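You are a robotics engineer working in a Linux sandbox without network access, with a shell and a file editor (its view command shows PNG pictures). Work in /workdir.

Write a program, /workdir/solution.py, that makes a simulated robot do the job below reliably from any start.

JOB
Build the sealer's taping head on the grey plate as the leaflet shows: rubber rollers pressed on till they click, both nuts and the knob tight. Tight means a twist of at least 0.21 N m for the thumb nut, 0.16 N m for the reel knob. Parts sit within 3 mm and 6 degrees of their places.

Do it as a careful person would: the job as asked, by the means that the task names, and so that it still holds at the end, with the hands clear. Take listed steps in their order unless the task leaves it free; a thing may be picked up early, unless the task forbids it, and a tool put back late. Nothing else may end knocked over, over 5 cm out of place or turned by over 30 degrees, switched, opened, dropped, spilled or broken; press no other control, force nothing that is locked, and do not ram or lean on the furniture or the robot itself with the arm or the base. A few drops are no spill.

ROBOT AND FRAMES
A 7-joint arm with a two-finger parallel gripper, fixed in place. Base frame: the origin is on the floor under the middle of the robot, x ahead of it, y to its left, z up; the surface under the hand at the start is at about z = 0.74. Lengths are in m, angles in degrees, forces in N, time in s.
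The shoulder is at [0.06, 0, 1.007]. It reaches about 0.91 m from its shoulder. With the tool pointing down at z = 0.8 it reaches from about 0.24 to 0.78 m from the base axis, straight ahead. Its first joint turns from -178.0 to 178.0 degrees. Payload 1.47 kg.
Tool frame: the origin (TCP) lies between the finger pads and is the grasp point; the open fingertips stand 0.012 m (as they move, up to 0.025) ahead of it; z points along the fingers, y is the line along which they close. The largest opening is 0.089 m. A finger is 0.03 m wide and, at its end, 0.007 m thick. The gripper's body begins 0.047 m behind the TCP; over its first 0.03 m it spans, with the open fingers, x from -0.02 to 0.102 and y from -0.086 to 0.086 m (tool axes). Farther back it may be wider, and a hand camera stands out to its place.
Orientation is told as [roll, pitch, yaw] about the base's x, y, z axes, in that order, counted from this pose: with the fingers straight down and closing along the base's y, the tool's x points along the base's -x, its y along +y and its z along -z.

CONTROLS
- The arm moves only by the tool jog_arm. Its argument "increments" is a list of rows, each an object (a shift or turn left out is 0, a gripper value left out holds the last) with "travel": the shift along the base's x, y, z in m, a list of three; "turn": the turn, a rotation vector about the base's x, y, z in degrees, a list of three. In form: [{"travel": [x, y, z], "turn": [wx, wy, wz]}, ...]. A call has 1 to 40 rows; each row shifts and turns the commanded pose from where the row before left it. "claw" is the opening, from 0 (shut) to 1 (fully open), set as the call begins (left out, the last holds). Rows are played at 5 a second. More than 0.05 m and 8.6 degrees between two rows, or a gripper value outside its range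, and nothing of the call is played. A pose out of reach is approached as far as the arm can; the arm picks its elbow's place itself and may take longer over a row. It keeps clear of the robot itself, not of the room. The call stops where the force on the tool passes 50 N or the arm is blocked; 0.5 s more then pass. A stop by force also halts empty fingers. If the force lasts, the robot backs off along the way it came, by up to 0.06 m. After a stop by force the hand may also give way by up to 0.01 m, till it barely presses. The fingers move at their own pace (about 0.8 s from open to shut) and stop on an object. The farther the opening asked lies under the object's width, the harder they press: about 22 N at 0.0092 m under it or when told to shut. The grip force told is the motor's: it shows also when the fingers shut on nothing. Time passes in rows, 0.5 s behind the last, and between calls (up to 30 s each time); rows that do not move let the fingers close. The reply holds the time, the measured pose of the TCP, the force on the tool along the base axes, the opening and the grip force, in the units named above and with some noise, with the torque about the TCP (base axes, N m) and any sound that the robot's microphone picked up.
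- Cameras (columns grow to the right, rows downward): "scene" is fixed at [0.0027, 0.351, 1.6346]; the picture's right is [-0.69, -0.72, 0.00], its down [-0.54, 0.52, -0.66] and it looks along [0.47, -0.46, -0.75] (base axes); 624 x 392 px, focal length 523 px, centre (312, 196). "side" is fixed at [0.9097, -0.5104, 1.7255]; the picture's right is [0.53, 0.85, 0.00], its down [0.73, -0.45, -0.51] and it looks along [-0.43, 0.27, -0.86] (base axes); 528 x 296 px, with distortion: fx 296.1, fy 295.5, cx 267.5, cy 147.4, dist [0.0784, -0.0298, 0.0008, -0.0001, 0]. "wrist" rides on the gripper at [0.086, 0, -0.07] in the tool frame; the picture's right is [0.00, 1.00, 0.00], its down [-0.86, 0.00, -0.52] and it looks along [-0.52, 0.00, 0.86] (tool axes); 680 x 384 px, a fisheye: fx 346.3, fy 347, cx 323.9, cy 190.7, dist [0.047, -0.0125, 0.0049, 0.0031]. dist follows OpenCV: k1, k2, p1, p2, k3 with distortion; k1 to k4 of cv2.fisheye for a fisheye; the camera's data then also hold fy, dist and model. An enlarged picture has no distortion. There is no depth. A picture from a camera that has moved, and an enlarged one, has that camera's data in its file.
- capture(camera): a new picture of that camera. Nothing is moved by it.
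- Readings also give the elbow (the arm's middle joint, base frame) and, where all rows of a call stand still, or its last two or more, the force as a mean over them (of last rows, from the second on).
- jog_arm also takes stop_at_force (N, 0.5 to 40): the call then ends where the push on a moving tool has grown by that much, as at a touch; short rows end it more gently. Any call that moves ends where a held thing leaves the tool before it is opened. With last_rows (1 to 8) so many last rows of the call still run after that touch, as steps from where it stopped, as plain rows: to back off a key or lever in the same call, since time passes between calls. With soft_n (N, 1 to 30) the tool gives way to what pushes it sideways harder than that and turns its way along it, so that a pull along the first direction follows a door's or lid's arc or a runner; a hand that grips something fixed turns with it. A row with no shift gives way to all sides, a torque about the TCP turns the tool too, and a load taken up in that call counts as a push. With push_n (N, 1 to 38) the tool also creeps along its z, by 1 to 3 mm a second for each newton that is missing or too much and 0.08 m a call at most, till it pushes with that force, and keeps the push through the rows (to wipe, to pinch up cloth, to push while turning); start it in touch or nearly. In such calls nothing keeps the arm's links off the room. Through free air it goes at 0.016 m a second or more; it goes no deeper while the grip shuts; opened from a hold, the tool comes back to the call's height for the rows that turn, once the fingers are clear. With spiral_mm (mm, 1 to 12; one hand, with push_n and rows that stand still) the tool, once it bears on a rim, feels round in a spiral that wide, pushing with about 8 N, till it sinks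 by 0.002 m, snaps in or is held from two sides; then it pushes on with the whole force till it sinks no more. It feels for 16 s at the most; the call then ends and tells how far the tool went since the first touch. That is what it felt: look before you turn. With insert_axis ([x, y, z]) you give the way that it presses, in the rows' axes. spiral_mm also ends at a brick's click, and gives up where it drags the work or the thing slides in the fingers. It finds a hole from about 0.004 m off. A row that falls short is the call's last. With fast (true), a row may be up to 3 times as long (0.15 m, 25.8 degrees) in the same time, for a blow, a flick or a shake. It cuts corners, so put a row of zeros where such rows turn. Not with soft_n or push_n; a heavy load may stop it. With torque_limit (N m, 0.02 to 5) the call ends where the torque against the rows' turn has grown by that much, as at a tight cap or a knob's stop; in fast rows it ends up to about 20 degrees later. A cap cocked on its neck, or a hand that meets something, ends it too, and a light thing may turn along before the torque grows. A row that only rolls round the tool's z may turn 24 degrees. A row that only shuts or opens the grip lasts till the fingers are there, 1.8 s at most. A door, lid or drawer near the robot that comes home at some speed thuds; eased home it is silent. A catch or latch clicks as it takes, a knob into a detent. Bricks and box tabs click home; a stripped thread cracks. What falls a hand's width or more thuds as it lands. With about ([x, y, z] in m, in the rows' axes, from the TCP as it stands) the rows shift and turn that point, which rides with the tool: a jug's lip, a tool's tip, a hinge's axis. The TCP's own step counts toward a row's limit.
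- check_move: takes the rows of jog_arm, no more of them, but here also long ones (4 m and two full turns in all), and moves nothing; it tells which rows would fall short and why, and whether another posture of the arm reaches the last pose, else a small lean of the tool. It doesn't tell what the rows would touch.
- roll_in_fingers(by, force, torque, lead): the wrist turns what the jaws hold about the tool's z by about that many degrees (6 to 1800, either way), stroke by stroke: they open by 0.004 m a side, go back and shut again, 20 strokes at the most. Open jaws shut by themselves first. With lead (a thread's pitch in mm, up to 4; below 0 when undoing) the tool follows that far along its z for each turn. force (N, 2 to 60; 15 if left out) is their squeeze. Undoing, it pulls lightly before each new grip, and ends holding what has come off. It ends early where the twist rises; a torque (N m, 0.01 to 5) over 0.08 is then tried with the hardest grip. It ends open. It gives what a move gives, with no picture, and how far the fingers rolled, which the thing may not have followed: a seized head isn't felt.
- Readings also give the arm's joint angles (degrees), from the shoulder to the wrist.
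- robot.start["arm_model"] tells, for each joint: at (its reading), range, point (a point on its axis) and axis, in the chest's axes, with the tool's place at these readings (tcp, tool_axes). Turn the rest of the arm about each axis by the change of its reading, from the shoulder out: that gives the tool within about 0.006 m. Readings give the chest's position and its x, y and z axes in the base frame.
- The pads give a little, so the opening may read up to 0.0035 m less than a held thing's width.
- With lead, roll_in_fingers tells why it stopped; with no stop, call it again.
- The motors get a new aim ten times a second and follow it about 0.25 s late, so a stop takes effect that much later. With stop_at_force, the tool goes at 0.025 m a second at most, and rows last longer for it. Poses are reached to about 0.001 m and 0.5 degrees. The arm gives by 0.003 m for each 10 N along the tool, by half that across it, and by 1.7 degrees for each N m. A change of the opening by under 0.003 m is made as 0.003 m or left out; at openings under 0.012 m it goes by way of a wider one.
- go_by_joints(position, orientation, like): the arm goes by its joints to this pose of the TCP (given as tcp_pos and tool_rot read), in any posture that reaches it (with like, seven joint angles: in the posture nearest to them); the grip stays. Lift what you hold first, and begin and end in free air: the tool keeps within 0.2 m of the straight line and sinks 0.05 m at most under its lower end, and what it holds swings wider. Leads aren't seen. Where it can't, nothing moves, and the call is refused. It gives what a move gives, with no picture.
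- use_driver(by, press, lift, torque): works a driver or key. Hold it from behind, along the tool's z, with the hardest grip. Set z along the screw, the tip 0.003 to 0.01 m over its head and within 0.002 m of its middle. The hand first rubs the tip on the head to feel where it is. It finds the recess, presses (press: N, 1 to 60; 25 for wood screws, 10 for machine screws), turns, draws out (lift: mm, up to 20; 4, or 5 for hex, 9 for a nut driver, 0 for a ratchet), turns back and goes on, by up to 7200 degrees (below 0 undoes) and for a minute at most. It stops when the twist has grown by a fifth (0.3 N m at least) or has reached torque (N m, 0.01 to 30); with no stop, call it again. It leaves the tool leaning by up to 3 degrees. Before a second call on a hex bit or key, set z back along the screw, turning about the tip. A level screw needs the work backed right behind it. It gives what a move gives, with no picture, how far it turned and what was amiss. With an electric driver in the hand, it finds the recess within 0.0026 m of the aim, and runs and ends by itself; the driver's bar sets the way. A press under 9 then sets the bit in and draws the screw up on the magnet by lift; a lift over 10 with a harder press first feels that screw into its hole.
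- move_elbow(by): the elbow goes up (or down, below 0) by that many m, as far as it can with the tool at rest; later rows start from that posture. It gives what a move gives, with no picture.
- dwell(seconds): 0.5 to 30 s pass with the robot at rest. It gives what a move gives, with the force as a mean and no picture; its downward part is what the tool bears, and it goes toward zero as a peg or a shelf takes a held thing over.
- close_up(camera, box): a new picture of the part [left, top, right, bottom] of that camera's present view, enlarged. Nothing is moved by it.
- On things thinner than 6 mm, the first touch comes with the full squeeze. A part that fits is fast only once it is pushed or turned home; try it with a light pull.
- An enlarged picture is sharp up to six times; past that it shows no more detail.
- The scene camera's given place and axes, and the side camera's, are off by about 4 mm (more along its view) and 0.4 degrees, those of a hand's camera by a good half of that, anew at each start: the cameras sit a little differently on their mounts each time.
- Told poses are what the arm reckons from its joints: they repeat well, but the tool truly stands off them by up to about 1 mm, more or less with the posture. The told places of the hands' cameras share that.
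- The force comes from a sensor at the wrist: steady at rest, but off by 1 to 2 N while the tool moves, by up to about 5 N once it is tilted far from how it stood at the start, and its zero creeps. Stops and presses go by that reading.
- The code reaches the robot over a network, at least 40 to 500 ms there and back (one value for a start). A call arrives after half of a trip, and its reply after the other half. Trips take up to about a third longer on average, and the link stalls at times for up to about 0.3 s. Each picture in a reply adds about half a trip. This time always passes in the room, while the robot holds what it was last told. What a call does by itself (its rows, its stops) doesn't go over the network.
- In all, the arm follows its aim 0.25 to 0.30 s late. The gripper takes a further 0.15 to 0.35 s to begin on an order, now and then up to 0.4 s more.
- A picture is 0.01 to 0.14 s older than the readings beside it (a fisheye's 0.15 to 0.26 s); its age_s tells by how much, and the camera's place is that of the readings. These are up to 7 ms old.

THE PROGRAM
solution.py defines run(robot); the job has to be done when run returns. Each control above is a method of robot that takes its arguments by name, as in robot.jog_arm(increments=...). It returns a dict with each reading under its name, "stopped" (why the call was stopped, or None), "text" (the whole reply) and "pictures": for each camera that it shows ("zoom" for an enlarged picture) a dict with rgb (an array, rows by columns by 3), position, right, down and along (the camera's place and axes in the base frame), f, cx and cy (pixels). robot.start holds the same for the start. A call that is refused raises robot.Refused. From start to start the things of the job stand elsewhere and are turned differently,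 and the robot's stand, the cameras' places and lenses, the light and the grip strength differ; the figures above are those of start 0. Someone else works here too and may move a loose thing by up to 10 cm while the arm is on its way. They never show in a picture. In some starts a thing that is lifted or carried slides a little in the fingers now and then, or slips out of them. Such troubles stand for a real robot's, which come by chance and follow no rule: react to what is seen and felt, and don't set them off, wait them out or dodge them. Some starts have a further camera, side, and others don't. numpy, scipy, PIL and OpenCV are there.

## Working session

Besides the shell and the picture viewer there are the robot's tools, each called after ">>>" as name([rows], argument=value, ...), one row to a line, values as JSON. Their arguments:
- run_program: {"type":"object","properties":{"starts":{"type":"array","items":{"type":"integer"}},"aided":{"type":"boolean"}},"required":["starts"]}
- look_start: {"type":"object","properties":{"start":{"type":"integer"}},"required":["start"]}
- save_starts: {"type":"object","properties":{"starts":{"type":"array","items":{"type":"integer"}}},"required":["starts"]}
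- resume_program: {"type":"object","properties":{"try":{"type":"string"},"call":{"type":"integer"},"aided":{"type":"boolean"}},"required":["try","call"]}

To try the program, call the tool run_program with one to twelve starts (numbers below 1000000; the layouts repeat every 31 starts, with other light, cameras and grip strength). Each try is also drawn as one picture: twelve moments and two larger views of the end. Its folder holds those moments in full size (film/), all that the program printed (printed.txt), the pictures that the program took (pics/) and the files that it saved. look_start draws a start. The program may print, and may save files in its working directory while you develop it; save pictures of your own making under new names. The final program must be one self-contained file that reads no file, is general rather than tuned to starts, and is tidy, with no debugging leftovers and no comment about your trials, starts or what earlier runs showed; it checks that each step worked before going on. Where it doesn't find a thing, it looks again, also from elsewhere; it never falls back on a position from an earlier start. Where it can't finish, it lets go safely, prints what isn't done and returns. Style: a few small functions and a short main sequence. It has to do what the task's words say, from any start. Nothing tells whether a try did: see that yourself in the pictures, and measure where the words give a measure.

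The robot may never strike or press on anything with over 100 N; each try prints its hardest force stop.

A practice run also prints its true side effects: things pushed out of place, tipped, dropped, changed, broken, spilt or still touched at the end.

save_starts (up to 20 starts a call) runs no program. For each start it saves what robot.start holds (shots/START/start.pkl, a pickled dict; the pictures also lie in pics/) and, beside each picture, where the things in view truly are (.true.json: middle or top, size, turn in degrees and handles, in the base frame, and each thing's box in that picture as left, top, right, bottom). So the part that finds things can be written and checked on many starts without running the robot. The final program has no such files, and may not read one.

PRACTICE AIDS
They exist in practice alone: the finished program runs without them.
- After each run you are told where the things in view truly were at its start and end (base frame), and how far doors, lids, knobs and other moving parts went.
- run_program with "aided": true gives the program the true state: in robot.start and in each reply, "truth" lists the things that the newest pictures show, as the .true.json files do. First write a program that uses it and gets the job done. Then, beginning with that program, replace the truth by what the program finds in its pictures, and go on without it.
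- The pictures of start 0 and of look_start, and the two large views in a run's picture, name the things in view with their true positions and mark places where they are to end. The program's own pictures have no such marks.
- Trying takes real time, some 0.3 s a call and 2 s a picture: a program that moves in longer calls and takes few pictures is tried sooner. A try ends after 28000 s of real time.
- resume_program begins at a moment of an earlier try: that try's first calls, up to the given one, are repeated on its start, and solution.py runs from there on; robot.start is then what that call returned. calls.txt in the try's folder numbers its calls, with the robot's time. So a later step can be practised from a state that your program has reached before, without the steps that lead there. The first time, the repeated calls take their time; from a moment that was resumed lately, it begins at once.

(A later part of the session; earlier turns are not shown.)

```bash
cd /workdir && cat v_core.py v_parts.py v_fit.py v_find.py; ls -t runs | head -20
```

```text
"""Builds the carton sealer's taping head.

The hand camera surveys the table, and shape models are fitted to the edges in its pictures. Each part is then
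taken, measured in the fingers, brought over its pin and let down by touch, in the order of the leaflet.
"""
import re
from collections import namedtuple
from contextlib import suppress
from functools import cache, lru_cache
from itertools import cycle, product

import cv2
import numpy as np
from scipy.spatial import cKDTree
from scipy.spatial.transform import Rotation


# ---------------------------------------------------------------- shapes and poses

MM = 0.001
Solid = namedtuple('Solid', 'kind x y a b z0 z1')


def cyl(x, y, radius, z0, z1, kind='cyl'):
    return Solid(kind, *(MM * np.array([x, y, radius, radius, z0, z1])))


def hole(x, y, radius, z0, z1):
    return cyl(x, y, radius, z0, z1, 'hole')


def box(x0, x1, y0, y1, z0, z1):
    return Solid('box', *(MM * np.array([(x0 + x1) / 2, (y0 + y1) / 2, abs(x1 - x0) / 2, abs(y1 - y0) / 2, z0, z1])))


def pose(shift=(0, 0, 0), turn=(0, 0, 0)):
    """A 4x4 pose from a shift (m) and a rotation vector (degrees)."""
    T = np.eye(4)
    T[:3, :3] = Rotation.from_rotvec(np.array(turn, float), degrees=True).as_matrix()
    T[:3, 3] = shift
    return T


inv = np.linalg.inv


def apply(T, points):
    return np.asarray(points) @ T[:3, :3].T + T[:3, 3]


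def raised(T, height):
    return pose((0, 0, height)) @ T


def rotation_of(T):
    return Rotation.from_matrix(T[:3, :3]).as_rotvec(degrees=True)


def apart(T, other):
    """How far two poses differ (m); a degree counts as a millimetre."""
    return max(np.linalg.norm((T - other)[:3, 3]), np.linalg.norm(rotation_of(T @ inv(other))) * MM)


def hidden(points, eye, solids, margin=-0.3 * MM):
    """Which points have one of the solids between them and the eye."""
    ray = eye - points + 1e-9
    result = np.zeros(len(points), bool)
    for s in solids:
        if s.kind == 'hole':
            continue
        start = points - [s.x, s.y, (s.z0 + s.z1) / 2]
        half = np.array([s.a, s.b, (s.z1 - s.z0) / 2]) + margin
        ends = np.array([(-half - start) / ray, (half - start) / ray])
        enter, leave = ends.min(0).max(1), ends.max(0).min(1)
        if s.kind == 'cyl':
            speed = (ray[:, :2] ** 2).sum(1)
            middle = -(start[:, :2] * ray[:, :2]).sum(1) / speed
            square = middle ** 2 - ((start[:, :2] ** 2).sum(1) - half[0] ** 2) / speed
            chord = np.sqrt(np.maximum(square, 0))
            enter, leave = np.maximum(enter, middle - chord), np.minimum(leave, middle + chord)
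        result |= np.maximum(enter, 0) < np.minimum(leave, 1)
    return result


def line(a, b, step):
    a, b = np.array(a), np.array(b)
    length = np.linalg.norm(b - a)
    t = np.linspace(0, 1, int(length / step + 0.437) + 2)[1:-1, None]
    return np.hstack([a + t * (b - a), 0 * t + (b - a) / length])


def circle(s, z, step):
    t = np.linspace(0, 2 * np.pi, max(12, int(2 * np.pi * s.a / step)), endpoint=False)
    return np.column_stack([s.x + s.a * np.cos(t), s.y + s.a * np.sin(t), z + 0 * t, -np.sin(t), np.cos(t), 0 * t])


def all_edges(solids, eye, step):
    found = []
    for s in solids:
        if s.kind == 'box':
            corners = [(s.x + i * s.a, s.y + j * s.b) for i, j in ((-1, -1), (1, -1), (1, 1), (-1, 1))]
            for a, b in zip(corners, corners[1:] + corners[:1]):
                found += [line((*a, z), (*b, z), step) for z in (s.z0, s.z1)]
                found.append(line((*a, s.z0), (*a, s.z1), step))
            continue
        found += [circle(s, z, step / 2 if s.kind == 'hole' else step) for z in (s.z0, s.z1)]
        distance = np.hypot(eye[0] - s.x, eye[1] - s.y)
        if s.kind == 'cyl' and distance > 1.5 * s.a:
            for side in (-1, 1):
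                t = np.arctan2(eye[1] - s.y, eye[0] - s.x) + side * np.arccos(s.a / distance)
                rim = (s.x + s.a * np.cos(t), s.y + s.a * np.sin(t))
                found.append(line((*rim, s.z0), (*rim, s.z1), step))
    return np.vstack(found)


def edges(solids, eye, step):
    """Points and tangents of the edges and outlines that the eye sees, in the solids' own frame."""
    found = all_edges(solids, eye, step)
    found = found[~hidden(found[:, :3], eye, solids)]
    return found[:, :3], found[:, 3:]


def fill(solids, step):
    """A grid of points inside the solids and outside their holes."""
    blocks = []
    for s in solids:
        if s.kind != 'hole':
            spans = ((s.x - s.a, s.x + s.a), (s.y - s.b, s.y + s.b), (s.z0, s.z1))
            grid = np.stack(np.meshgrid(*(np.linspace(a, b, int((b - a) / step) + 2) for a, b in spans)), -1).reshape(-1, 3)
            blocks.append(grid if s.kind == 'box' else grid[np.hypot(*(grid[:, :2] - [s.x, s.y]).T) < s.a + step / 4])
    points = np.vstack(blocks)
    for s in solids:
        if s.kind == 'hole':
            points = points[np.hypot(*(points[:, :2] - [s.x, s.y]).T) > s.a]
    return points


# ---------------------------------------------------------------- the parts (sizes in mm)

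def tube(radius, height, bore=4.55):
    """Its chamfers make a tube look a little smaller than it is."""
    return [cyl(0, 0, radius - 0.07, 0.5, height - 0.4), hole(0, 0, bore, 0.4, height - 0.4)]


def swing_arm(length):
    return tube(9.05, 56) + [box(-10.9, length + 10.9, -10.9, 10.9, 0.4, 7.3), hole(length / 2, 0, 4, 0, 7.3),
                             cyl(length, 0, 3.92, 7.3, 58.9)]


def screw_cap(radius, height, boss_radius, boss_height):
    return [cyl(0, 0, radius, boss_height, height), cyl(0, 0, boss_radius, 0, boss_height), hole(0, 0, 4.77, 0, height)]


DECK = 12
ROW = [(-147.65 + 34 * k, 45) for k in range(6)]
SPINDLE = (105.3, 15)
SHAPES = {
    'plate': [box(-164.9, 164.9, -79.9, 79.9, 3.2, 10.8), cyl(*SPINDLE, 4.95, DECK, 75), cyl(*SPINDLE, 3.92, 75, 85.5)]
    + [cyl(*at, 3.92, DECK, 67 if 0 < k < 5 else 86.5) for k, at in enumerate(ROW)]
    + [cyl(*at, 2.92, DECK, 25) for at in ((-120.9, -0.4), (-4.2, 8.8))]
    + [cyl(x, -30, 2.92, DECK, 35) for x in (-72.7, -54.7)],
    'long arm': swing_arm(92),
    'short arm': swing_arm(74),
    'knurled roller': tube(10.9, 55, 4.7),
    'guide roller': tube(9.5, 55),
    'spacer': tube(8.05, 57.8),
    'cover': [box(-98.8, 98.8, -19.85, 19.85, 0.4, 4.8), box(-49.6, 49.6, 17.15, 19.85, 4.8, 15.8),
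              box(-49.6, 49.6, -19.85, -17.15, 4.8, 15.8), hole(-85, 0, 4.75, 0, 4.8), hole(85, 0, 4.75, 0, 4.8)],
    'nut': screw_cap(13.75, 14.7, 8, 4.7),
    'red roller': tube(17, 50) + [hole(0, 0, 8.7, 0.4, 49.6)],
    'black roller': tube(17, 50) + [hole(0, 0, 8.7, 0.4, 49.6)],
    'brush': [box(-16.9, 16.9, -9, 9, 0.2, 47.7), box(-13, 13, -25, -9, 4, 45),
              hole(-9, 0, 3.9, 0.2, 47.7), hole(9, 0, 3.9, 0.2, 47.7)],
    'hub': tube(11.1, 64, 5.55) + [cyl(0, 0, 45.9, 0.4, 2.7), box(-36.8, 36.8, -1.9, 1.9, 2.7, 44),
                                   box(-1.9, 1.9, -36.8, 36.8, 2.7, 44)],
    'tape': tube(53.9, 48, 37.9),
    'knob': screw_cap(19.95, 19.7, 9.5, 7),
    'peg board': [box(-103.5, 103.5, -61.5, 61.5, 0.5, 7.5)] + [cyl(x, y, 3, 7.5, 22) for x in (-76.5, 0, 76.5) for y in (-35.5, 35.5)],
    'leaflet': [box(51, 135, 61, 77, 0, 0.1), cyl(165, 56, 22, 0, 0.1), box(49.5, 191, 16, 84, -0.1, 0), box(-210, 210, 4, 310, -1, 0)],
}


@cache
def cloud(kind):
    """Points that fill a part."""
    return fill(SHAPES[kind], (4 if kind in ('plate', 'leaflet', 'peg board', 'tape') else 2.5) * MM)


# ---------------------------------------------------------------- fitting shapes to pictures

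def finger_reach(opening):
    """How far the fingertips stand ahead of the TCP at this opening."""
    return float(np.interp(opening, [0, 0.02, 0.04, 0.06, 0.075, 0.089], [0.025, 0.0248, 0.0234, 0.0202, 0.0166, 0.012]))


def finger_solids(opening):
    """The fingers and their links in the tool frame."""
    gap, tip = opening / 2 / MM, finger_reach(opening) / MM
    steps = [(15.5, 0, 7, -40, 0), (11, 0, 14, -40, -17), (16, 1, 25, -60, -36), (16, 10, 42, -75, -48)]
    return [box(-wide, wide, side * (gap + inner), side * (gap + outer), tip + back, tip + front)
            for wide, inner, outer, back, front in steps for side in (-1, 1)]


class View:
    """A picture of the hand camera, with the pose of the tool that carried it."""

    def __init__(self, picture, tool, opening):
        self.data, self.tool, self.fingers = picture, tool, finger_solids(opening)

    def smoothed(self):
        return cv2.GaussianBlur(self.data['rgb'].astype(np.float32), (0, 0), 0.8)

    @lru_cache(4)
    def slopes(self):
        return np.dstack([cv2.Scharr(self.smoothed(), -1, *d, scale=1 / 32) for d in ((1, 0), (0, 1))])

    def eye(self, mount):
        return (self.tool @ mount)[:3, 3]

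    def pixels(self, mount, points):
        return project(self.data, apply(inv(self.tool @ mount), points))

    def inside(self, pixels):
        return ((pixels > 2) & (pixels < np.array(self.data['rgb'].shape[1::-1]) - 3)).all(-1)

    def sees(self, mount, points, margin=MM):
        """Which points are in the picture and not behind the fingers."""
        behind = hidden(apply(inv(self.tool), points), mount[:3, 3], self.fingers, margin)
        return self.inside(self.pixels(mount, points)) & ~behind


def project(data, points):
    """Pixels of points given in the camera frame."""
    depth, off_axis = np.maximum(points[..., 2], 1e-3), np.hypot(points[..., 0], points[..., 1]) + 1e-9
    scale = 1 / depth
    if data.get('model') == 'fisheye':
        angle = np.arctan2(off_axis, depth)
        scale = angle * np.polyval([*data['dist'][::-1], 1], angle ** 2) / off_axis
    return points[..., :2] * scale[..., None] * [data['f'], data.get('fy', data['f'])] + [data['cx'], data['cy']]


def sample(image, pixels):
    pixels = pixels.astype(np.float32)
    return np.dstack([cv2.remap(image[..., i:i + 3], pixels, None, cv2.INTER_LINEAR)
                      for i in range(0, image.shape[2], 3)])


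Matches = namedtuple('Matches', 'points normals pixels weights metres')


def match_edges(view, mount, solids, place, reach, others=()):
    """For the model's visible edge points, the best picture edge within reach along each normal."""
    to_camera = inv(view.tool @ mount) @ place
    eye = inv(to_camera)[:3, 3]
    points, tangents = edges(solids, eye, 1.5 * MM)
    pixels = project(view.data, apply(to_camera, points))
    keep = view.sees(mount, apply(place, points), 0.7 * MM)
    for other in others:
        to_other = inv(other.pose) @ place
        keep &= ~hidden(apply(to_other, points), apply(to_other, eye), SHAPES[other.kind], MM)
    if not keep.any():
        return None
    points, pixels = points[keep], pixels[keep]
    along = project(view.data, apply(to_camera, points + 1e-4 * tangents[keep])) - pixels
    along /= np.linalg.norm(along, axis=1, keepdims=True) + 1e-9
    normals = along[:, ::-1] * [1, -1]
    metres = np.linalg.norm(points - eye, axis=1) / view.data['f']
    span = max(reach / np.median(metres), 2)
    offsets = np.arange(-int(span) - 1, int(span) + 2)
    track = pixels[:, None] + offsets[:, None] * normals[:, None]
    slopes = sum(sample(view.slopes(), track + k * along[:, None]) for k in (-2, 0, 2)) / 3
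    across, sideways = (np.linalg.norm(slopes[..., :3] * d[:, :1, None] + slopes[..., 3:] * d[:, 1:, None], axis=2)
                        for d in (normals, along))
    middle = across[:, 1:-1]
    peaks = (middle >= across[:, :-2]) & (middle > across[:, 2:]) & view.inside(track[:, 1:-1])
    strength = np.maximum(across - 2.5 * sideways - 1, 0)[:, 1:-1] * peaks
    best = (np.sqrt(strength) * np.exp(-(offsets[1:-1] / span) ** 2)).argmax(1)
    rows = np.arange(len(points))
    a, b, c = (across[rows, best + k] for k in range(3))
    shift = offsets[best + 1] + np.clip((a - c) / (2 * (a + c - 2 * b) - 1e-6), -0.5, 0.5)
    weights = strength[rows, best] / (strength[rows, best] + 6)
    return Matches(points, normals, pixels + shift[:, None] * normals, weights, metres)


def misses(view, mount, place, found):
    """How far (m) each matched edge lies from the model's."""
    pixels = project(view.data, apply(inv(view.tool @ mount) @ place, found.points))
    return ((pixels - found.pixels) * found.normals).sum(1) * found.metres


def nudged(T, change):
    """A pose shifted (mm), and perhaps turned (degrees), in its own frame."""
    return T @ pose(np.multiply(change[:3], MM), change[3:] if len(change) > 3 else (0, 0, 0))


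def fit(views, mount, thing, spread, reaches, others=(), pivot=None, mount_spread=None):
    """Bring a model onto the edges in the views; spread is how far (mm, degrees) each freedom may be off.

    Returns its pose, the camera mount, and the share of its visible edges that the pictures bear out.
    """
    spread = np.array([*spread, *(mount_spread or [])], float)
    x, share, solids, place = np.zeros(len(spread)), 0, SHAPES[thing.kind], thing.pose
    pivot = place if pivot is None else pivot

    def unpack(x):
        return nudged(pivot, x[:6]) @ inv(pivot) @ place, nudged(mount, x[6:]) if mount_spread else mount

    def residuals(x, pairs):
        return np.concatenate([misses(view, *unpack(x)[::-1], found) for view, found in pairs]) / MM

    for reach in reaches:
        pairs = [(view, match_edges(view, unpack(x)[1], solids, unpack(x)[0], reach * MM, others)) for view in views]
        pairs = [pair for pair in pairs if pair[1]]
        if not pairs:
            return place, mount, 0
        error, strength = residuals(x, pairs), np.concatenate([found.weights for _, found in pairs])
        slope = np.transpose([residuals(x + 0.01 * unit, pairs) - error for unit in np.eye(len(x))]) / 0.01
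        step = 0 * x
        for _ in range(8):
            weight = 10 * strength / (1 + ((error + slope @ step) / (reach / 3)) ** 2) ** 2
            step = -np.linalg.solve(slope.T @ (slope * weight[:, None]) + np.diag(spread ** -2),
                                    slope.T @ (weight * error) + x / spread ** 2)
        x = x + step
        share = np.mean((strength > 0.2) & (abs(error + slope @ step) < reaches[-1] / 2))
    return *unpack(x), share


# ---------------------------------------------------------------- finding things

TABLE = 0.74
CELL, RUNG, RUNGS = 2 * MM, 4 * MM, 23


def tones(rgb, white):
    """Brightness and two colour ratios (logarithmic), against the picture's light background."""
    logs = np.log(rgb + 12)
    tone = np.dstack([logs.mean(2), logs[..., 0] - logs[..., 1], logs[..., 2] - logs[..., 1]])
    return tone - np.float32([np.percentile(tone[::6, ::6, 0], 78), *white])


class Layers:
    """Maps from above at a ladder of heights: the edges that the views agree on, and the colours."""

    def __init__(self, views, mount, white=(0, 0), rungs=RUNGS):
        self.views, self.mount = views, mount
        eyes = np.array([view.eye(mount) for view in views])
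        side = 8 * int((eyes[:, 2].max() - TABLE) * 2.2 / CELL / 8)
        self.corner = eyes[:, :2].min(0) - side * CELL / 2
        starts = np.round((eyes[:, :2] - eyes[:, :2].min(0)) / CELL).astype(int)
        self.shape = tuple(starts.max(0) + side)
        self.edges, self.tones = np.zeros((rungs, *self.shape), np.complex64), np.zeros((rungs, *self.shape, 3), np.float16)
        images, coarse = [tones(view.smoothed(), white) for view in views], np.mgrid[3.5:side:8, 3.5:side:8].transpose(1, 2, 0)
        for rung in range(rungs):
            total = np.zeros((*self.shape, 6), np.float32)
            for view, image, (i, j) in zip(views, images, starts):
                points = np.insert(self.corner + (coarse + (i, j)) * CELL, 2, TABLE + rung * RUNG, axis=2)
                total[i:i + side, j:j + side] += self.from_above(view, image, points, side)
            if rung == 0:
                self.seen = total[..., 5] > 0.25
            total /= total[..., 5:] + 0.02
            self.edges[rung], self.tones[rung] = total[..., 0] + 1j * total[..., 1], total[..., 2:5]

    def from_above(self, view, image, points, side):
        """One view laid onto a level: doubled edge direction, tones and one, each times the view's weight there."""
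        eye, pixels = view.eye(self.mount), view.pixels(self.mount, points)
        weight = view.sees(self.mount, points.reshape(-1, 3), 4 * MM).reshape(points.shape[:2])
        weight = cv2.erode(weight.astype(np.float32), None) * ((eye[2] - points[..., 2]) / np.linalg.norm(points - eye, axis=2)) ** 4
        flat = sample(image, cv2.resize(pixels, (side, side)))
        dx, dy = (cv2.Scharr(flat, -1, *d, scale=1 / 32) for d in ((0, 1), (1, 0)))
        xx, yy, xy = (cv2.transform(term, np.ones((1, 3))) for term in (dx * dx, dy * dy, dx * dy))
        norm = xx + yy + 0.03 ** 2
        return np.dstack([(yy - xx) / norm, -2 * xy / norm, flat, np.ones_like(xx)]) * cv2.resize(weight.astype(np.float32), (side, side))[..., None]

    def offsets(self, points, yaw):
        """Where in the flattened maps these points lie, turned by yaw and seen from a cell at their foot."""
        i, j, rung = np.round(apply(pose(turn=(0, 0, yaw)), points) / [CELL, CELL, RUNG]).astype(int).T
        return (np.clip(rung, 0, RUNGS - 1) * self.shape[0] + i) * self.shape[1] + j

    def places(self, cells):
        rung, i, j = np.unravel_index(cells, self.edges.shape)
        return np.column_stack([self.corner[0] + i * CELL, self.corner[1] + j * CELL, TABLE + rung * RUNG])


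class Table:
    """The tabletop, found by its long straight edges: its pose, its colour, and the wall at its right end."""

    SIZE = np.array([0.7, 1.2])

    def __init__(self, layers, facing):
        cells = np.flatnonzero(layers.seen)
        spots, edges, found = layers.places(cells), layers.edges.take(cells), []
        for yaw in round(facing) + np.arange(-35, 70, 0.5):
            (front, x), (ends, y) = (self.sides(spots, edges, np.radians(yaw + 90 * k), self.SIZE[k], *span)
                                     for k, span in enumerate(((0.4, 0.9), (-0.5, 0.3))))
            found.append((front + ends, yaw, x, y))
        _, yaw, x, y = max(found)
        self.pose = pose(turn=(0, 0, yaw)) @ pose((x, y, TABLE))
        self.white = np.median(layers.tones.reshape(-1, 3)[cells[self.margin(spots) > 0], 1:].astype(float), axis=0)
        self.wall = apply(self.pose, fill([box(-700, 400, -625, -615, 0, 500)], 0.02))

    @staticmethod
    def sides(spots, edges, angle, apart, low, high):
        """The strength of the best two lines across this direction and so far apart, and their middle."""
        along, middles = spots[:, :2] @ [np.cos(angle), np.sin(angle)], np.arange(low, high, 2 * CELL)
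        lines, bounds = np.histogram(along, np.arange(-1.5, 1.5, 2 * CELL), weights=-(edges * np.exp(-2j * angle)).real)
        strength = sum(np.interp(middles + side * apart / 2, bounds[1:] - CELL, lines) for side in (-1, 1))
        return strength.max(), middles[strength.argmax()]

    def margin(self, points):
        """How far inside the edges the points lie."""
        return (self.SIZE / 2 - abs(apply(inv(self.pose), points)[..., :2])).min(-1)

    def margin_on_next(self, points):
        """The same for the table that adjoins at the left end, onto which a round part may roll."""
        return self.margin(points - self.SIZE[1] * self.pose[:3, 1])

    def erased_from(self, layers):
        """The layers without the table's own edges, which would pass for those of long parts."""
        spots = layers.places(np.arange(layers.seen.size))
        layers.edges[:, abs(self.margin(spots)).reshape(layers.shape) < 0.014] = 0
        return layers
048_start61
048_start92
048_start123
047_start92
047_start61
047_start123
046_start123
045_start61
045_start154
045_start185
045_start123
044_start92
042_start26
042_start28
042_start29
042_start27
042_start30
041_start22
041_start23
041_start25
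```

```bash
cd /workdir; ls runs/048_start123 runs/048_start61 | head -40; for d in runs/048_start* runs/047_start123; do echo == $d; tail -n 40 $d/log.txt | cut -c1-260; done; ls t_e1*.py; cat t_e16.py | cut -c1-200 | head -60
```

```text
runs/048_start123:
calls.txt
film
film.png
log.txt
pics
printed.txt
solution.py

runs/048_start61:
calls.txt
film
film.png
log.txt
pics
printed.txt
solution.py
== runs/048_start123
home 0 q [85. 26. -1. 98.  0. 56. 90.] elbow [0.077, 0.177, 1.2461] z 0.8700 None ["joints allow a turn about the tool's z of: [90.0, -300.0]"]
fwd q [136.  53. -73.  94.  53.  74. 175.] elbow [-0.0821, 0.2059, 1.1691] z 0.8701 None ['out of reach, approached as far as the arm can: row 18 (row 18: the ar', "joints allow a turn about the tool's z of: [0.0, -360.0]"]
fwd q [136.  53. -72.  94.  52.  73. 176.] elbow [-0.08, 0.206, 1.1709] z 0.8703 None ['out of reach, approached as far as the arm can: row 18 (row 18: the ar', "joints allow a turn about the tool's z of: [0.0, -360.0]"]
fwd q [136.  54. -73.  94.  53.  74. 175.] elbow [-0.0829, 0.2059, 1.1679] z 0.8703 None ['out of reach, approached as far as the arm can: row 18 (row 18: the ar', "joints allow a turn about the tool's z of: [0.0, -360.0]"]
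fwd q [136.  54. -73.  94.  53.  74. 175.] elbow [-0.082, 0.2061, 1.168] z 0.8701 None ['out of reach, approached as far as the arm can: row 18 (row 18: the ar', "joints allow a turn about the tool's z of: [0.0, -360.0]"]
fwd q [136.  54. -73.  94.  54.  74. 175.] elbow [-0.0829, 0.2061, 1.1679] z 0.8698 None ['out of reach, approached as far as the arm can: row 18 (row 18: the ar', "joints allow a turn about the tool's z of: [0.0, -360.0]"]
fwd q [136.  54. -73.  95.  54.  74. 175.] elbow [-0.0822, 0.206, 1.1679] z 0.8701 None ['out of reach, approached as far as the arm can: row 18 (row 18: the ar', "joints allow a turn about the tool's z of: [0.0, -360.0]"]
fwd q [136.  53. -73.  94.  53.  74. 176.] elbow [-0.0811, 0.206, 1.1689] z 0.8705 None ['out of reach, approached as far as the arm can: row 18 (row 18: the ar', "joints allow a turn about the tool's z of: [0.0, -360.0]"]
fwd q [136.  53. -72.  94.  53.  74. 176.] elbow [-0.081, 0.2059, 1.17] z 0.8702 None ['out of reach, approached as far as the arm can: row 18 (row 18: the ar', "joints allow a turn about the tool's z of: [0.0, -360.0]"]
fwd q [136.  54. -73.  94.  54.  74. 175.] elbow [-0.0829, 0.206, 1.1669] z 0.8705 None ['out of reach, approached as far as the arm can: row 18 (row 18: the ar', "joints allow a turn about the tool's z of: [0.0, -360.0]"]
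fwd q [136.  54. -73.  94.  53.  74. 174.] elbow [-0.082, 0.2059, 1.168] z 0.8703 None ['out of reach, approached as far as the arm can: row 18 (row 18: the ar', "joints allow a turn about the tool's z of: [0.0, -360.0]"]
fwd q [136.  54. -73.  94.  54.  74. 175.] elbow [-0.0819, 0.2069, 1.1671] z 0.8702 None ['out of reach, approached as far as the arm can: row 18 (row 18: the ar', "joints allow a turn about the tool's z of: [0.0, -360.0]"]
fwd q [136.  54. -73.  94.  54.  74. 175.] elbow [-0.0821, 0.2069, 1.167] z 0.8705 None ['out of reach, approached as far as the arm can: row 18 (row 18: the ar', "joints allow a turn about the tool's z of: [0.0, -360.0]"]
back q [128.  41. -56.  96.  37.  64.  67.] elbow [-0.0371, 0.1948, 1.2099] z 0.8707 None ["joints allow a turn about the tool's z of: [110.0, -260.0]"]
fwd q [136.  54. -73.  94.  54.  74. 175.] elbow [-0.082, 0.2061, 1.1678] z 0.8701 None ['out of reach, approached as far as the arm can: row 18 (row 18: the ar', "joints allow a turn about the tool's z of: [0.0, -360.0]"]
up q [137.  52. -76.  92.  52.  77. 176.] elbow [-0.0809, 0.2019, 1.1751] z 0.8986 None ['out of reach, approached as far as the arm can: row 2 (row 2: the arm ', "joints allow a turn about the tool's z of: [0.0, -360.0]"]
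elbow 0.1 q [137.  52. -76.  92.  52.  77. 176.] elbow [-0.0799, 0.202, 1.175] z 0.8985 None ['out of reach, approached as far as the arm can: row 1']
elbow 0.1 q [137.  52. -76.  92.  52.  77. 176.] elbow [-0.0799, 0.202, 1.175] z 0.8985 None ['out of reach, approached as far as the arm can: row 1']
up q [137.  52. -76.  92.  52.  77. 176.] elbow [-0.0799, 0.202, 1.175] z 0.8985 None ['out of reach, approached as far as the arm can: row 1 (row 1: the arm ', "joints allow a turn about the tool's z of: [0.0, -360.0]"]
== runs/048_start61
home 1 q [85. 26. -2. 98.  1. 56. 89.] elbow [0.0759, 0.1771, 1.246] z 0.8702 None ["joints allow a turn about the tool's z of: [90.0, -300.0]"]
fwd q [136.  54. -73.  94.  53.  74. 175.] elbow [-0.081, 0.206, 1.168] z 0.8697 None ['out of reach, approached as far as the arm can: row 18 (row 18: the ar', "joints allow a turn about the tool's z of: [0.0, -360.0]"]
fwd q [136.  53. -73.  95.  53.  73. 176.] elbow [-0.082, 0.2049, 1.1701] z 0.8701 None ['out of reach, approached as far as the arm can: row 18 (row 18: the ar', "joints allow a turn about the tool's z of: [0.0, -360.0]"]
fwd q [136.  53. -72.  94.  53.  73. 176.] elbow [-0.08, 0.2059, 1.1699] z 0.8701 None ['out of reach, approached as far as the arm can: row 18 (row 18: the ar', "joints allow a turn about the tool's z of: [0.0, -360.0]"]
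fwd q [136.  54. -73.  94.  53.  74. 175.] elbow [-0.0819, 0.206, 1.1678] z 0.8698 None ['out of reach, approached as far as the arm can: row 18 (row 18: the ar', "joints allow a turn about the tool's z of: [0.0, -360.0]"]
fwd q [136.  53. -72.  94.  53.  73. 176.] elbow [-0.081, 0.205, 1.1701] z 0.8701 None ['out of reach, approached as far as the arm can: row 18 (row 18: the ar', "joints allow a turn about the tool's z of: [0.0, -360.0]"]
fwd q [136.  54. -73.  94.  54.  74. 175.] elbow [-0.0829, 0.2061, 1.1681] z 0.8704 None ['out of reach, approached as far as the arm can: row 18 (row 18: the ar', "joints allow a turn about the tool's z of: [0.0, -360.0]"]
fwd q [136.  54. -73.  94.  53.  74. 175.] elbow [-0.0808, 0.2069, 1.1691] z 0.8702 None ['out of reach, approached as far as the arm can: row 18 (row 18: the ar', "joints allow a turn about the tool's z of: [0.0, -360.0]"]
fwd q [136.  54. -73.  94.  54.  74. 174.] elbow [-0.083, 0.2061, 1.1661] z 0.8704 None ['out of reach, approached as far as the arm can: row 18 (row 18: the ar', "joints allow a turn about the tool's z of: [0.0, -360.0]"]
fwd q [136.  53. -73.  94.  53.  74. 176.] elbow [-0.0811, 0.2059, 1.1689] z 0.8708 None ['out of reach, approached as far as the arm can: row 18 (row 18: the ar', "joints allow a turn about the tool's z of: [0.0, -360.0]"]
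fwd q [136.  54. -73.  94.  54.  74. 176.] elbow [-0.0831, 0.207, 1.167] z 0.8705 None ['out of reach, approached as far as the arm can: row 18 (row 18: the ar', "joints allow a turn about the tool's z of: [0.0, -360.0]"]
fwd q [136.  54. -73.  95.  53.  74. 176.] elbow [-0.083, 0.2051, 1.1679] z 0.8706 None ['out of reach, approached as far as the arm can: row 18 (row 18: the ar', "joints allow a turn about the tool's z of: [0.0, -360.0]"]
fwd q [136.  53. -73.  94.  53.  73. 176.] elbow [-0.0809, 0.2061, 1.17] z 0.8706 None ['out of reach, approached as far as the arm can: row 18 (row 18: the ar', "joints allow a turn about the tool's z of: [0.0, -360.0]"]
back q [128.  41. -56.  96.  37.  64.  67.] elbow [-0.037, 0.1937, 1.211] z 0.8710 None ["joints allow a turn about the tool's z of: [110.0, -260.0]"]
fwd q [136.  54. -73.  94.  53.  74. 175.] elbow [-0.081, 0.207, 1.1679] z 0.8702 None ['out of reach, approached as far as the arm can: row 18 (row 18: the ar', "joints allow a turn about the tool's z of: [0.0, -360.0]"]
up q [136.  53. -75.  93.  53.  76. 175.] elbow [-0.0819, 0.205, 1.17] z 0.8840 None ['out of reach, approached as far as the arm can: row 1 (row 1: the arm ', "joints allow a turn about the tool's z of: [0.0, -360.0]"]
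unwound q [125.  37. -52.  96.  32.  64.  37.] elbow [-0.0221, 0.1879, 1.2229] z 0.8841 None ["joints allow a turn about the tool's z of: [140.0, -230.0]"]
up q [126.  33. -54.  92.  28.  70.  39.] elbow [-0.0139, 0.1762, 1.2361] z 0.9344 None ["joints allow a turn about the tool's z of: [140.0, -230.0]"]
== runs/048_start92
home 2 q [86. 26. -2. 98.  1. 56. 89.] elbow [0.0738, 0.1771, 1.246] z 0.8703 None ["joints allow a turn about the tool's z of: [90.0, -300.0]"]
fwd q [136.  53. -73.  94.  53.  73. 175.] elbow [-0.0821, 0.2051, 1.1689] z 0.8704 None ['out of reach, approached as far as the arm can: row 18 (row 18: the ar', "joints allow a turn about the tool's z of: [0.0, -360.0]"]
fwd q [136.  53. -72.  94.  53.  73. 176.] elbow [-0.0789, 0.2058, 1.1712] z 0.8696 None ['out of reach, approached as far as the arm can: row 18 (row 18: the ar', "joints allow a turn about the tool's z of: [0.0, -360.0]"]
fwd q [136.  54. -73.  94.  53.  73. 176.] elbow [-0.082, 0.206, 1.169] z 0.8700 None ['out of reach, approached as far as the arm can: row 18 (row 18: the ar', "joints allow a turn about the tool's z of: [0.0, -360.0]"]
fwd q [136.  54. -74.  94.  54.  74. 175.] elbow [-0.0831, 0.206, 1.1668] z 0.8702 None ['out of reach, approached as far as the arm can: row 18 (row 18: the ar', "joints allow a turn about the tool's z of: [0.0, -360.0]"]
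fwd q [136.  54. -73.  94.  54.  74. 175.] elbow [-0.0829, 0.206, 1.1671] z 0.8699 None ['out of reach, approached as far as the arm can: row 18 (row 18: the ar', "joints allow a turn about the tool's z of: [0.0, -360.0]"]
fwd q [136.  54. -73.  94.  54.  74. 175.] elbow [-0.0831, 0.207, 1.1672] z 0.8701 None ['out of reach, approached as far as the arm can: row 18 (row 18: the ar', "joints allow a turn about the tool's z of: [0.0, -360.0]"]
fwd q [136.  54. -73.  94.  53.  74. 174.] elbow [-0.0821, 0.2061, 1.1679] z 0.8704 None ['out of reach, approached as far as the arm can: row 18 (row 18: the ar', "joints allow a turn about the tool's z of: [0.0, -360.0]"]
fwd q [136.  54. -73.  94.  54.  74. 175.] elbow [-0.0822, 0.206, 1.1681] z 0.8703 None ['out of reach, approached as far as the arm can: row 18 (row 18: the ar', "joints allow a turn about the tool's z of: [0.0, -360.0]"]
fwd q [136.  54. -73.  94.  54.  74. 176.] elbow [-0.083, 0.2062, 1.167] z 0.8698 None ['out of reach, approached as far as the arm can: row 18 (row 18: the ar', "joints allow a turn about the tool's z of: [0.0, -360.0]"]
fwd q [136.  53. -73.  94.  53.  74. 176.] elbow [-0.0811, 0.2062, 1.1698] z 0.8705 None ['out of reach, approached as far as the arm can: row 18 (row 18: the ar', "joints allow a turn about the tool's z of: [0.0, -360.0]"]
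fwd q [136.  54. -73.  94.  53.  74. 175.] elbow [-0.0808, 0.2061, 1.1679] z 0.8698 None ['out of reach, approached as far as the arm can: row 18 (row 18: the ar', "joints allow a turn about the tool's z of: [0.0, -360.0]"]
fwd q [136.  54. -73.  94.  54.  74. 176.] elbow [-0.083, 0.2058, 1.1671] z 0.8703 None ['out of reach, approached as far as the arm can: row 18 (row 18: the ar', "joints allow a turn about the tool's z of: [0.0, -360.0]"]
back q [128.  41. -56.  96.  37.  64.  67.] elbow [-0.0371, 0.1949, 1.2097] z 0.8707 None ["joints allow a turn about the tool's z of: [110.0, -260.0]"]
fwd q [136.  54. -73.  94.  54.  74. 176.] elbow [-0.082, 0.206, 1.1679] z 0.8702 None ['out of reach, approached as far as the arm can: row 18 (row 18: the ar', "joints allow a turn about the tool's z of: [0.0, -360.0]"]
up q [136.  53. -73.  94.  53.  74. 176.] elbow [-0.081, 0.2053, 1.1699] z 0.8760 None ['out of reach, approached as far as the arm can: row 1 (row 1: the arm ', "joints allow a turn about the tool's z of: [0.0, -360.0]"]
True
fly q [  83.   23.    2.   94.   -1.   63. -152.] elbow [0.0789, 0.1611, 1.2558] z 0.9263 None []
up q [  82.   21.    3.   88.   -1.   71. -152.] elbow [0.0791, 0.153, 1.2619] z 0.9755 None ["joints allow a turn about the tool's z of: [340.0, -20.0]"]
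== runs/047_start123
 133 variant 0
t_e1.py
t_e10.py
t_e11.py
t_e12.py
t_e13.py
t_e14.py
t_e15.py
t_e16.py


def run(robot):
    np.set_printoptions(precision=1, suppress=True, linewidth=200)
    F = open('log.txt', 'w', buffering=1)
    def log(*a): print(*a, file=F)
    b = Bench(robot); h = b.hand; variant = {0.414: 1, 0.056: 2, 0.055: 2}.get(round(robot.start['tcp_pos'][0], 3), 0)
    def state(tag): log(tag, 'q', h.joints.round(), 'elbow', h.reading['elbow'], 'z %.4f' % h.pose[2, 3], h.reading['stopped'], [l[:70] for l in h.reading['text'].split('\n') if l.startswith(('out of'
    home = b.over(84, 0.58, TABLE + 0.13) @ pose(turn=(0, 0, 90)); b.travel(home); state('home %d' % variant)
    for k in range(12):
        h.move(home @ pose(turn=(0, 0, 120))); state('fwd'); 
        h.move(home)
    state('back')
    h.move(home @ pose(turn=(0, 0, 120))); state('fwd')
    h.move(raised(h.aim, 0.05)); state('up')
    if variant == 0:
        for by in (0.1, 0.1):
            try: h.do('move_elbow', by=by); state('elbow %s' % by)
            except Trouble as why: log(why)
    if variant == 1:
        h.move(h.aim @ pose(turn=(0, 0, -150))); state('unwound')
    if variant == 2:
        goal = raised(h.aim, 0.05); q = b.arm.solve(goal); log(q is not None and h.fly(goal, q)); state('fly')
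    h.move(raised(h.aim, 0.05)); state('up')
    robot.capture(camera='scene')
```

```bash
cd /workdir && grep -n -E "nut|knob|roll|ENGAGED|trouble" runs/045_start123/log.txt | cut -c1-220 | head -40; echo; for d in runs/047_start*; do echo == $d; cat $d/log.txt | cut -c1-230 | head -40; done; echo; cat t_e15.py | cut -c1-260; cat runs/046_start123/log.txt | cut -c1-230 | tail -30
```

```text
19:  87 !! trouble: the part has slipped out of the fingers
31: 128 STEP knurled roller clock 242 wall 543 cpu 181
32: 128 TAKE knurled roller [ -7.5 527.7 775.6] tilt 0/0 >0/0  [ 97.  24.   0. 113.  -0.  42.  -8.]
33: 133   conf knurled roller [0.3 0.4 0. ] [ 0.   0.  -0.1] 0.92   
34: 136   conf knurled roller [-0.  -0.2  0. ] [ 0.   0.  -0.1] 0.91   
36: 145   load knurled roller [-0.1  0.1 -0.1 -0.1  0.3 -0. ] 0.81 0.81 
38: 151   seat knurled roller 1.4 0.90 
39: 151 STEP guide roller clock 279 wall 571 cpu 184
40: 151 TAKE guide roller [-79.9 661.7 767.5] tilt 0/0 >0/0  [102.  52.   0.  67.   0.  61.  12.]
41: 156   conf guide roller [ 0.9 -0.8  0. ] [ 0.  -0.  -0.2] 1.00   
42: 159   conf guide roller [-0.1 -0.5  0. ] [ 0.  -0.  -0.1] 0.99   
44: 169   load guide roller [ 0.3  0.1 -0.1 -0.1  0.3 -0. ] 0.79 0.79 
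46: 175   seat guide roller 1.0 0.98 
72: 244 STEP nut clock 429 wall 701 cpu 202
73: 244 TAKE nut [287.8 322.8 748.6] tilt 0/0 >0/0  [ 55.   9.   0. 145.   0.  26.  -5.]
74: 248   conf nut [-0.2 -1.2 -0. ] [ 0. -0.  0.] 0.73  flip 0.31 
75: 251   conf nut [-0.4 -0.4  0. ] [ 0. -0. -0.] 0.78  flip 0.33 
77: 261   load nut [ 0.   0.2 -0.   0.  -0.   0. ] 0.60 0.61 
81: 265   ENGAGED nut off [-0.3, -0.3, -5.83] F [-0.47, -0.77, 0.0]
82: 266     roll  F [-0.7  0.3  0.7] z 103.9 w 41.5 g 0   920.0
83: 267     roll  F [-0.5  0.2  0.6] z 99.9 w 41.5 g 0   900.0
84: 268     roll  F [-0.2  0.3  0.8] z 100.3 w 41.5 g 0   410.0
85: 269     roll  F [-0.4  0.2  0.7] z 100.3 w 27.6 g 28 the arm has no room for the strokes  
86: 269 -- nut: the arm has no room for the strokes
87: 273 !! trouble: the arm fell short
88: 277 !! trouble: the arm fell short
89: 281 !! trouble: the arm fell short
90: 285 !! trouble: the arm fell short
91: 289 !! trouble: the arm fell short
92: 293 !! trouble: the arm fell short
93: 297 !! trouble: the arm fell short
94: 301 !! trouble: the arm fell short
95: 305 !! trouble: the arm fell short
96: 309 !! trouble: the arm fell short
97: 313 !! trouble: the arm fell short
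98: 317 !! trouble: the arm fell short
99: 321 !! trouble: the arm fell short
100: 325 !! trouble: the arm fell short
101: 329 !! trouble: the arm fell short
102: 333 !! trouble: the arm fell short

== runs/047_start123
 133 variant 0
== runs/047_start61
 133 variant 1
 179 engaged q [ 99.  29. -18.  99.  11.  54. 158.] elbow [0.048, 0.187, 1.2382] z 0.8486 w 0.0276 stopped in row 3: the force on the tool changed by as much as was asked; the commanded pose now lies on the row's line, as far alon
 183 unwound q [ 75.  28.  10. 100.  -6.  53.  11.] elbow [0.0989, 0.1799, 1.2411] z 0.8483 w 0.0396 None None None ["joints allow a turn about the tool's z of: [200.0, -210.0]"]
 208 roll q [ 88.  28.  -5. 100.   3.  52. 106.] elbow [0.071, 0.183, 1.241] z 0.8476 w 0.0420 None 460.0 4 []
 245 roll q [ 81.  28.   3. 100.  -2.  51.  29.] elbow [0.0871, 0.1801, 1.2419] z 0.8469 w 0.0420 None 460.0 4 []
 270 roll q [ 91.  28.  -8. 101.   5.  51. 125.] elbow [0.0652, 0.1819, 1.2418] z 0.8457 w 0.0420 None 460.0 4 []
 299 roll q [ 70.  28.  15. 102.  -9.  50.  54.] elbow [0.1091, 0.176, 1.2419] z 0.8446 w 0.0420 None 460.0 4 []
 322 roll q [ 73.  28.  12. 101.  -8.  50.  81.] elbow [0.103, 0.178, 1.2419] z 0.8438 w 0.0420 the twist at the wrist rose to the torque asked for 190.0 4 []
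 323 elbow 0.01 q [ 73.  28.  12. 101.  -8.  50.  81.] elbow [0.103, 0.178, 1.2419] z 0.8438 w 0.0420 None None None []
 324 elbow 0.03 q [ 73.  28.  12. 101.  -8.  50.  81.] elbow [0.103, 0.178, 1.2419] z 0.8438 w 0.0420 None None None ['out of reach, approached as far as the arm can: row 1']
 325 elbow 0.1 q [ 73.  28.  12. 101.  -8.  50.  81.] elbow [0.103, 0.178, 1.2419] z 0.8438 w 0.0420 None None None ['out of reach, approached as far as the arm can: row 1']
 327 up q [72. 25. 13. 99. -7. 56. 80.] elbow [0.1, 0.1638, 1.252] z 0.8840 w 0.0449 None None None ["joints allow a turn about the tool's z of: [100.0, -280.0]"]
 328 unwound q [ 61.  27.  27.  99. -14.  56.   4.] elbow [0.1239, 0.1629, 1.2479] z 0.8833 w 0.0449 None None None ["joints allow a turn about the tool's z of: [180.0, -200.0]"]
 329 up q [ 60.  24.  28.  96. -12.  62.   4.] elbow [0.119, 0.152, 1.2559] z 0.9237 w 0.0449 None None None ["joints allow a turn about the tool's z of: [180.0, -200.0]"]
 330 True
 330 fly q [84. 22. -1. 96.  0. 61. -4.] elbow [0.076, 0.157, 1.259] z 0.9241 w 0.0449 None None None []
== runs/047_start92
 133 variant 0
 178 engaged q [102.  30. -21.  99.  13.  53. 158.] elbow [0.0409, 0.188, 1.2369] z 0.8483 w 0.0276 stopped in row 2: the force on the tool changed by as much as was asked; the commanded pose now lies on the row's line, as far alo
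 209 roll q [ 84.  28.  -1. 100.   1.  52.  86.] elbow [0.079, 0.182, 1.2418] z 0.8474 w 0.0416 None 460.0 4 []
 238 roll q [108.  32. -29.  99.  18.  54. 176.] elbow [0.024, 0.1908, 1.2331] z 0.8460 w 0.0416 None 460.0 4 []
 270 roll q [ 88.  28.  -5. 100.   3.  52. 106.] elbow [0.0718, 0.184, 1.241] z 0.8453 w 0.0416 None 460.0 4 []
 301 roll q [ 80.  28.   4. 101.  -2.  51.  29.] elbow [0.0879, 0.181, 1.2419] z 0.8440 w 0.0416 None 460.0 4 []
 352 roll q [ 82.  28.   1. 100.  -1.  52. 128.] elbow [0.083, 0.1839, 1.24] z 0.8436 w 0.0416 None 460.0 8 []
 353 elbow 0.01 q [ 82.  28.   1. 100.  -1.  52. 128.] elbow [0.083, 0.1839, 1.24] z 0.8436 w 0.0416 None None None []
 354 elbow 0.03 q [ 82.  28.   1. 100.  -1.  52. 128.] elbow [0.083, 0.1839, 1.24] z 0.8436 w 0.0416 None None None ['out of reach, approached as far as the arm can: row 1']
 354 elbow 0.1 q [ 82.  28.   1. 100.  -1.  52. 128.] elbow [0.083, 0.1839, 1.24] z 0.8436 w 0.0416 None None None ['out of reach, approached as far as the arm can: row 1']
 356 up q [ 82.  25.   1.  97.  -1.  57. 128.] elbow [0.0821, 0.171, 1.2491] z 0.8838 w 0.0448 None None None ["joints allow a turn about the tool's z of: [50.0, -330.0]"]
 358 unwound q [ 64.  27.  23.  97. -12.  58.   7.] elbow [0.1189, 0.1681, 1.2459] z 0.8838 w 0.0448 None None None ["joints allow a turn about the tool's z of: [180.0, -210.0]"]
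 359 up q [ 64.  25.  24.  94. -11.  63.   7.] elbow [0.1149, 0.1579, 1.2528] z 0.9234 w 0.0448 None None None ["joints allow a turn about the tool's z of: [180.0, -200.0]"]
 360 True
 360 fly q [82. 23.  2. 94. -1. 63. -0.] elbow [0.0819, 0.162, 1.256] z 0.9240 w 0.0448 None None None []



import time as _time
def run(robot):
    np.set_printoptions(precision=1, suppress=True, linewidth=200)
    F = open('log.txt', 'w', buffering=1); T0 = _time.time()
    def log(*a): print('%4.0f' % (_time.time() - T0), *a, file=F)
    b = Bench(robot); h = b.hand
    variant = int(abs(robot.start['tcp_pos'][0]) * 1e4) % 2 if False else VARIANTS.get(round(robot.start['tcp_pos'][0], 3), 0)
    def state(tag): log(tag, 'q', h.joints.round(), 'elbow', h.reading['elbow'], 'z %.4f w %.4f' % (h.pose[2, 3], h.opening), h.reading['stopped'], h.reading.get('fingers rolled'), h.reading.get('strokes'), [l for l in h.reading['text'].split('\n') if l.starts
    global STOCK, tighten
    STOCK = ['nut', 'leaflet']
    def tighten(hand, kind):
        state('engaged')
        if variant == 1:
            hand.grip(hand.opening + 0.012); hand.move(hand.aim @ pose(turn=(0, 0, -hand.joints[6]))); state('unwound')
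        for k in range(5):
            stopped = hand.do('roll_in_fingers', by=460, force=20, torque=TORQUES[kind], lead=PITCH); state('roll')
            if stopped: break
        for by in (0.01, 0.03, 0.1):
            try: hand.do('move_elbow', by=by); state('elbow %s' % by)
            except Trouble as why: log(why)
        hand.grip(0.045); hand.move(raised(hand.aim, 0.04)); state('up')
        hand.move(hand.aim @ pose(turn=(0, 0, -hand.joints[6]))); state('unwound')
        hand.move(raised(hand.aim, 0.04)); state('up')
        q = b.arm.solve(hand.aim); log(hand.fly(hand.aim, q)); state('fly')
        raise KeyError
    b.survey(); log('variant', variant)
    plate = b.get('plate').pose; seat = STEPS[7].seat
    yaws = [y for y in ANY]
    global best_goal
    def best_goal(arm, kind, grip, held, goals, points, suits=None):
        Q = [arm.solve(g @ inv(held)) for g in goals]
        return 50, goals[int(np.argmin([999 if q is None else abs(q[6] - 25) for q in Q]))]
    with suppress(KeyError):
        keep_trying(b, lambda: fit_part(b, STEPS[7]), 3)
VARIANTS = {0.414: 1}
start clock 483.6 tcp [0.1198, 0.5776, 0.8515] [-0.1, -0.3, -80.4] q [73.0, 28.9, 13.1, 98.2, -7.7, 54.2, -10.6] elbow [0.1031, 0.182, 1.2388] F [-0.6, 0.1, 0.5] w 0.0 the jaws are shut, and hold nothing | ['mean force: [-0.7, 0.1
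move_elbow {'by': 0.1} clock 484.4 tcp [0.1198, 0.5776, 0.8515] [-0.1, -0.3, -80.4] q [73.0, 28.9, 13.1, 98.2, -7.7, 54.2, -10.6] elbow [0.1031, 0.182, 1.2388] F [-0.8, 0.1, 0.3] w 0.0 None | ['out of reach, approached as far as t
move_elbow {'by': 0.1} clock 485.3 tcp [0.1197, 0.5776, 0.8515] [-0.1, -0.3, -80.4] q [73.0, 28.9, 13.1, 98.2, -7.7, 54.2, -10.6] elbow [0.1031, 0.182, 1.2388] F [-0.8, 0.3, 0.4] w 0.0 None | ['out of reach, approached as far as t
roll_in_fingers {'by': 200, 'force': 20, 'torque': 0.32, 'le clock 487.4 tcp [0.1198, 0.5776, 0.8515] [-0.1, -0.3, -80.4] q [73.0, 28.9, 13.1, 98.2, -7.7, 54.2, -10.6] elbow [0.1031, 0.182, 1.2388] F [-0.8, 0.2, 0.3] w 0.0 the jaw
move_elbow {'by': 0.1} clock 488.2 tcp [0.1198, 0.5776, 0.8515] [-0.1, -0.3, -80.4] q [73.0, 28.9, 13.1, 98.2, -7.7, 54.2, -10.6] elbow [0.1031, 0.182, 1.2388] F [-0.7, 0.2, 0.4] w 0.0 None | ['out of reach, approached as far as t
roll_in_fingers {'by': 400, 'force': 20, 'torque': 0.32, 'le clock 490.3 tcp [0.1197, 0.5776, 0.8515] [-0.1, -0.3, -80.4] q [73.0, 28.9, 13.1, 98.2, -7.7, 54.2, -10.6] elbow [0.1031, 0.182, 1.2388] F [-0.7, 0.3, 0.4] w 0.0 the jaw
move_elbow {'by': 0.1} clock 491.2 tcp [0.1198, 0.5776, 0.8515] [-0.1, -0.3, -80.4] q [73.0, 28.9, 13.1, 98.2, -7.7, 54.2, -10.6] elbow [0.1031, 0.182, 1.2388] F [-0.6, 0.2, 0.5] w 0.0 None | ['out of reach, approached as far as t
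jog_arm {'increments': [{}, {}, {}, {}, {}], 'claw': 0.5} clock 493.4 tcp [0.1204, 0.5778, 0.8523] [-0.2, -0.3, -80.6] q [72.9, 28.9, 13.1, 98.1, -7.6, 54.3, -10.5] elbow [0.103, 0.1809, 1.2389] F [-0.3, 0.4, 2.0] w 0.0449 None | 
jog_arm {'increments': [{'travel': [0, 0, 0.025]}, {'travel' clock 494.5 tcp [0.1198, 0.5775, 0.9023] [-0.3, -0.3, -80.5] q [72.3, 25.3, 14.1, 94.8, -6.6, 61.0, -11.2] elbow [0.1, 0.167, 1.2499] F [-0.7, 0.1, 0.6] w 0.0449 None | 
```

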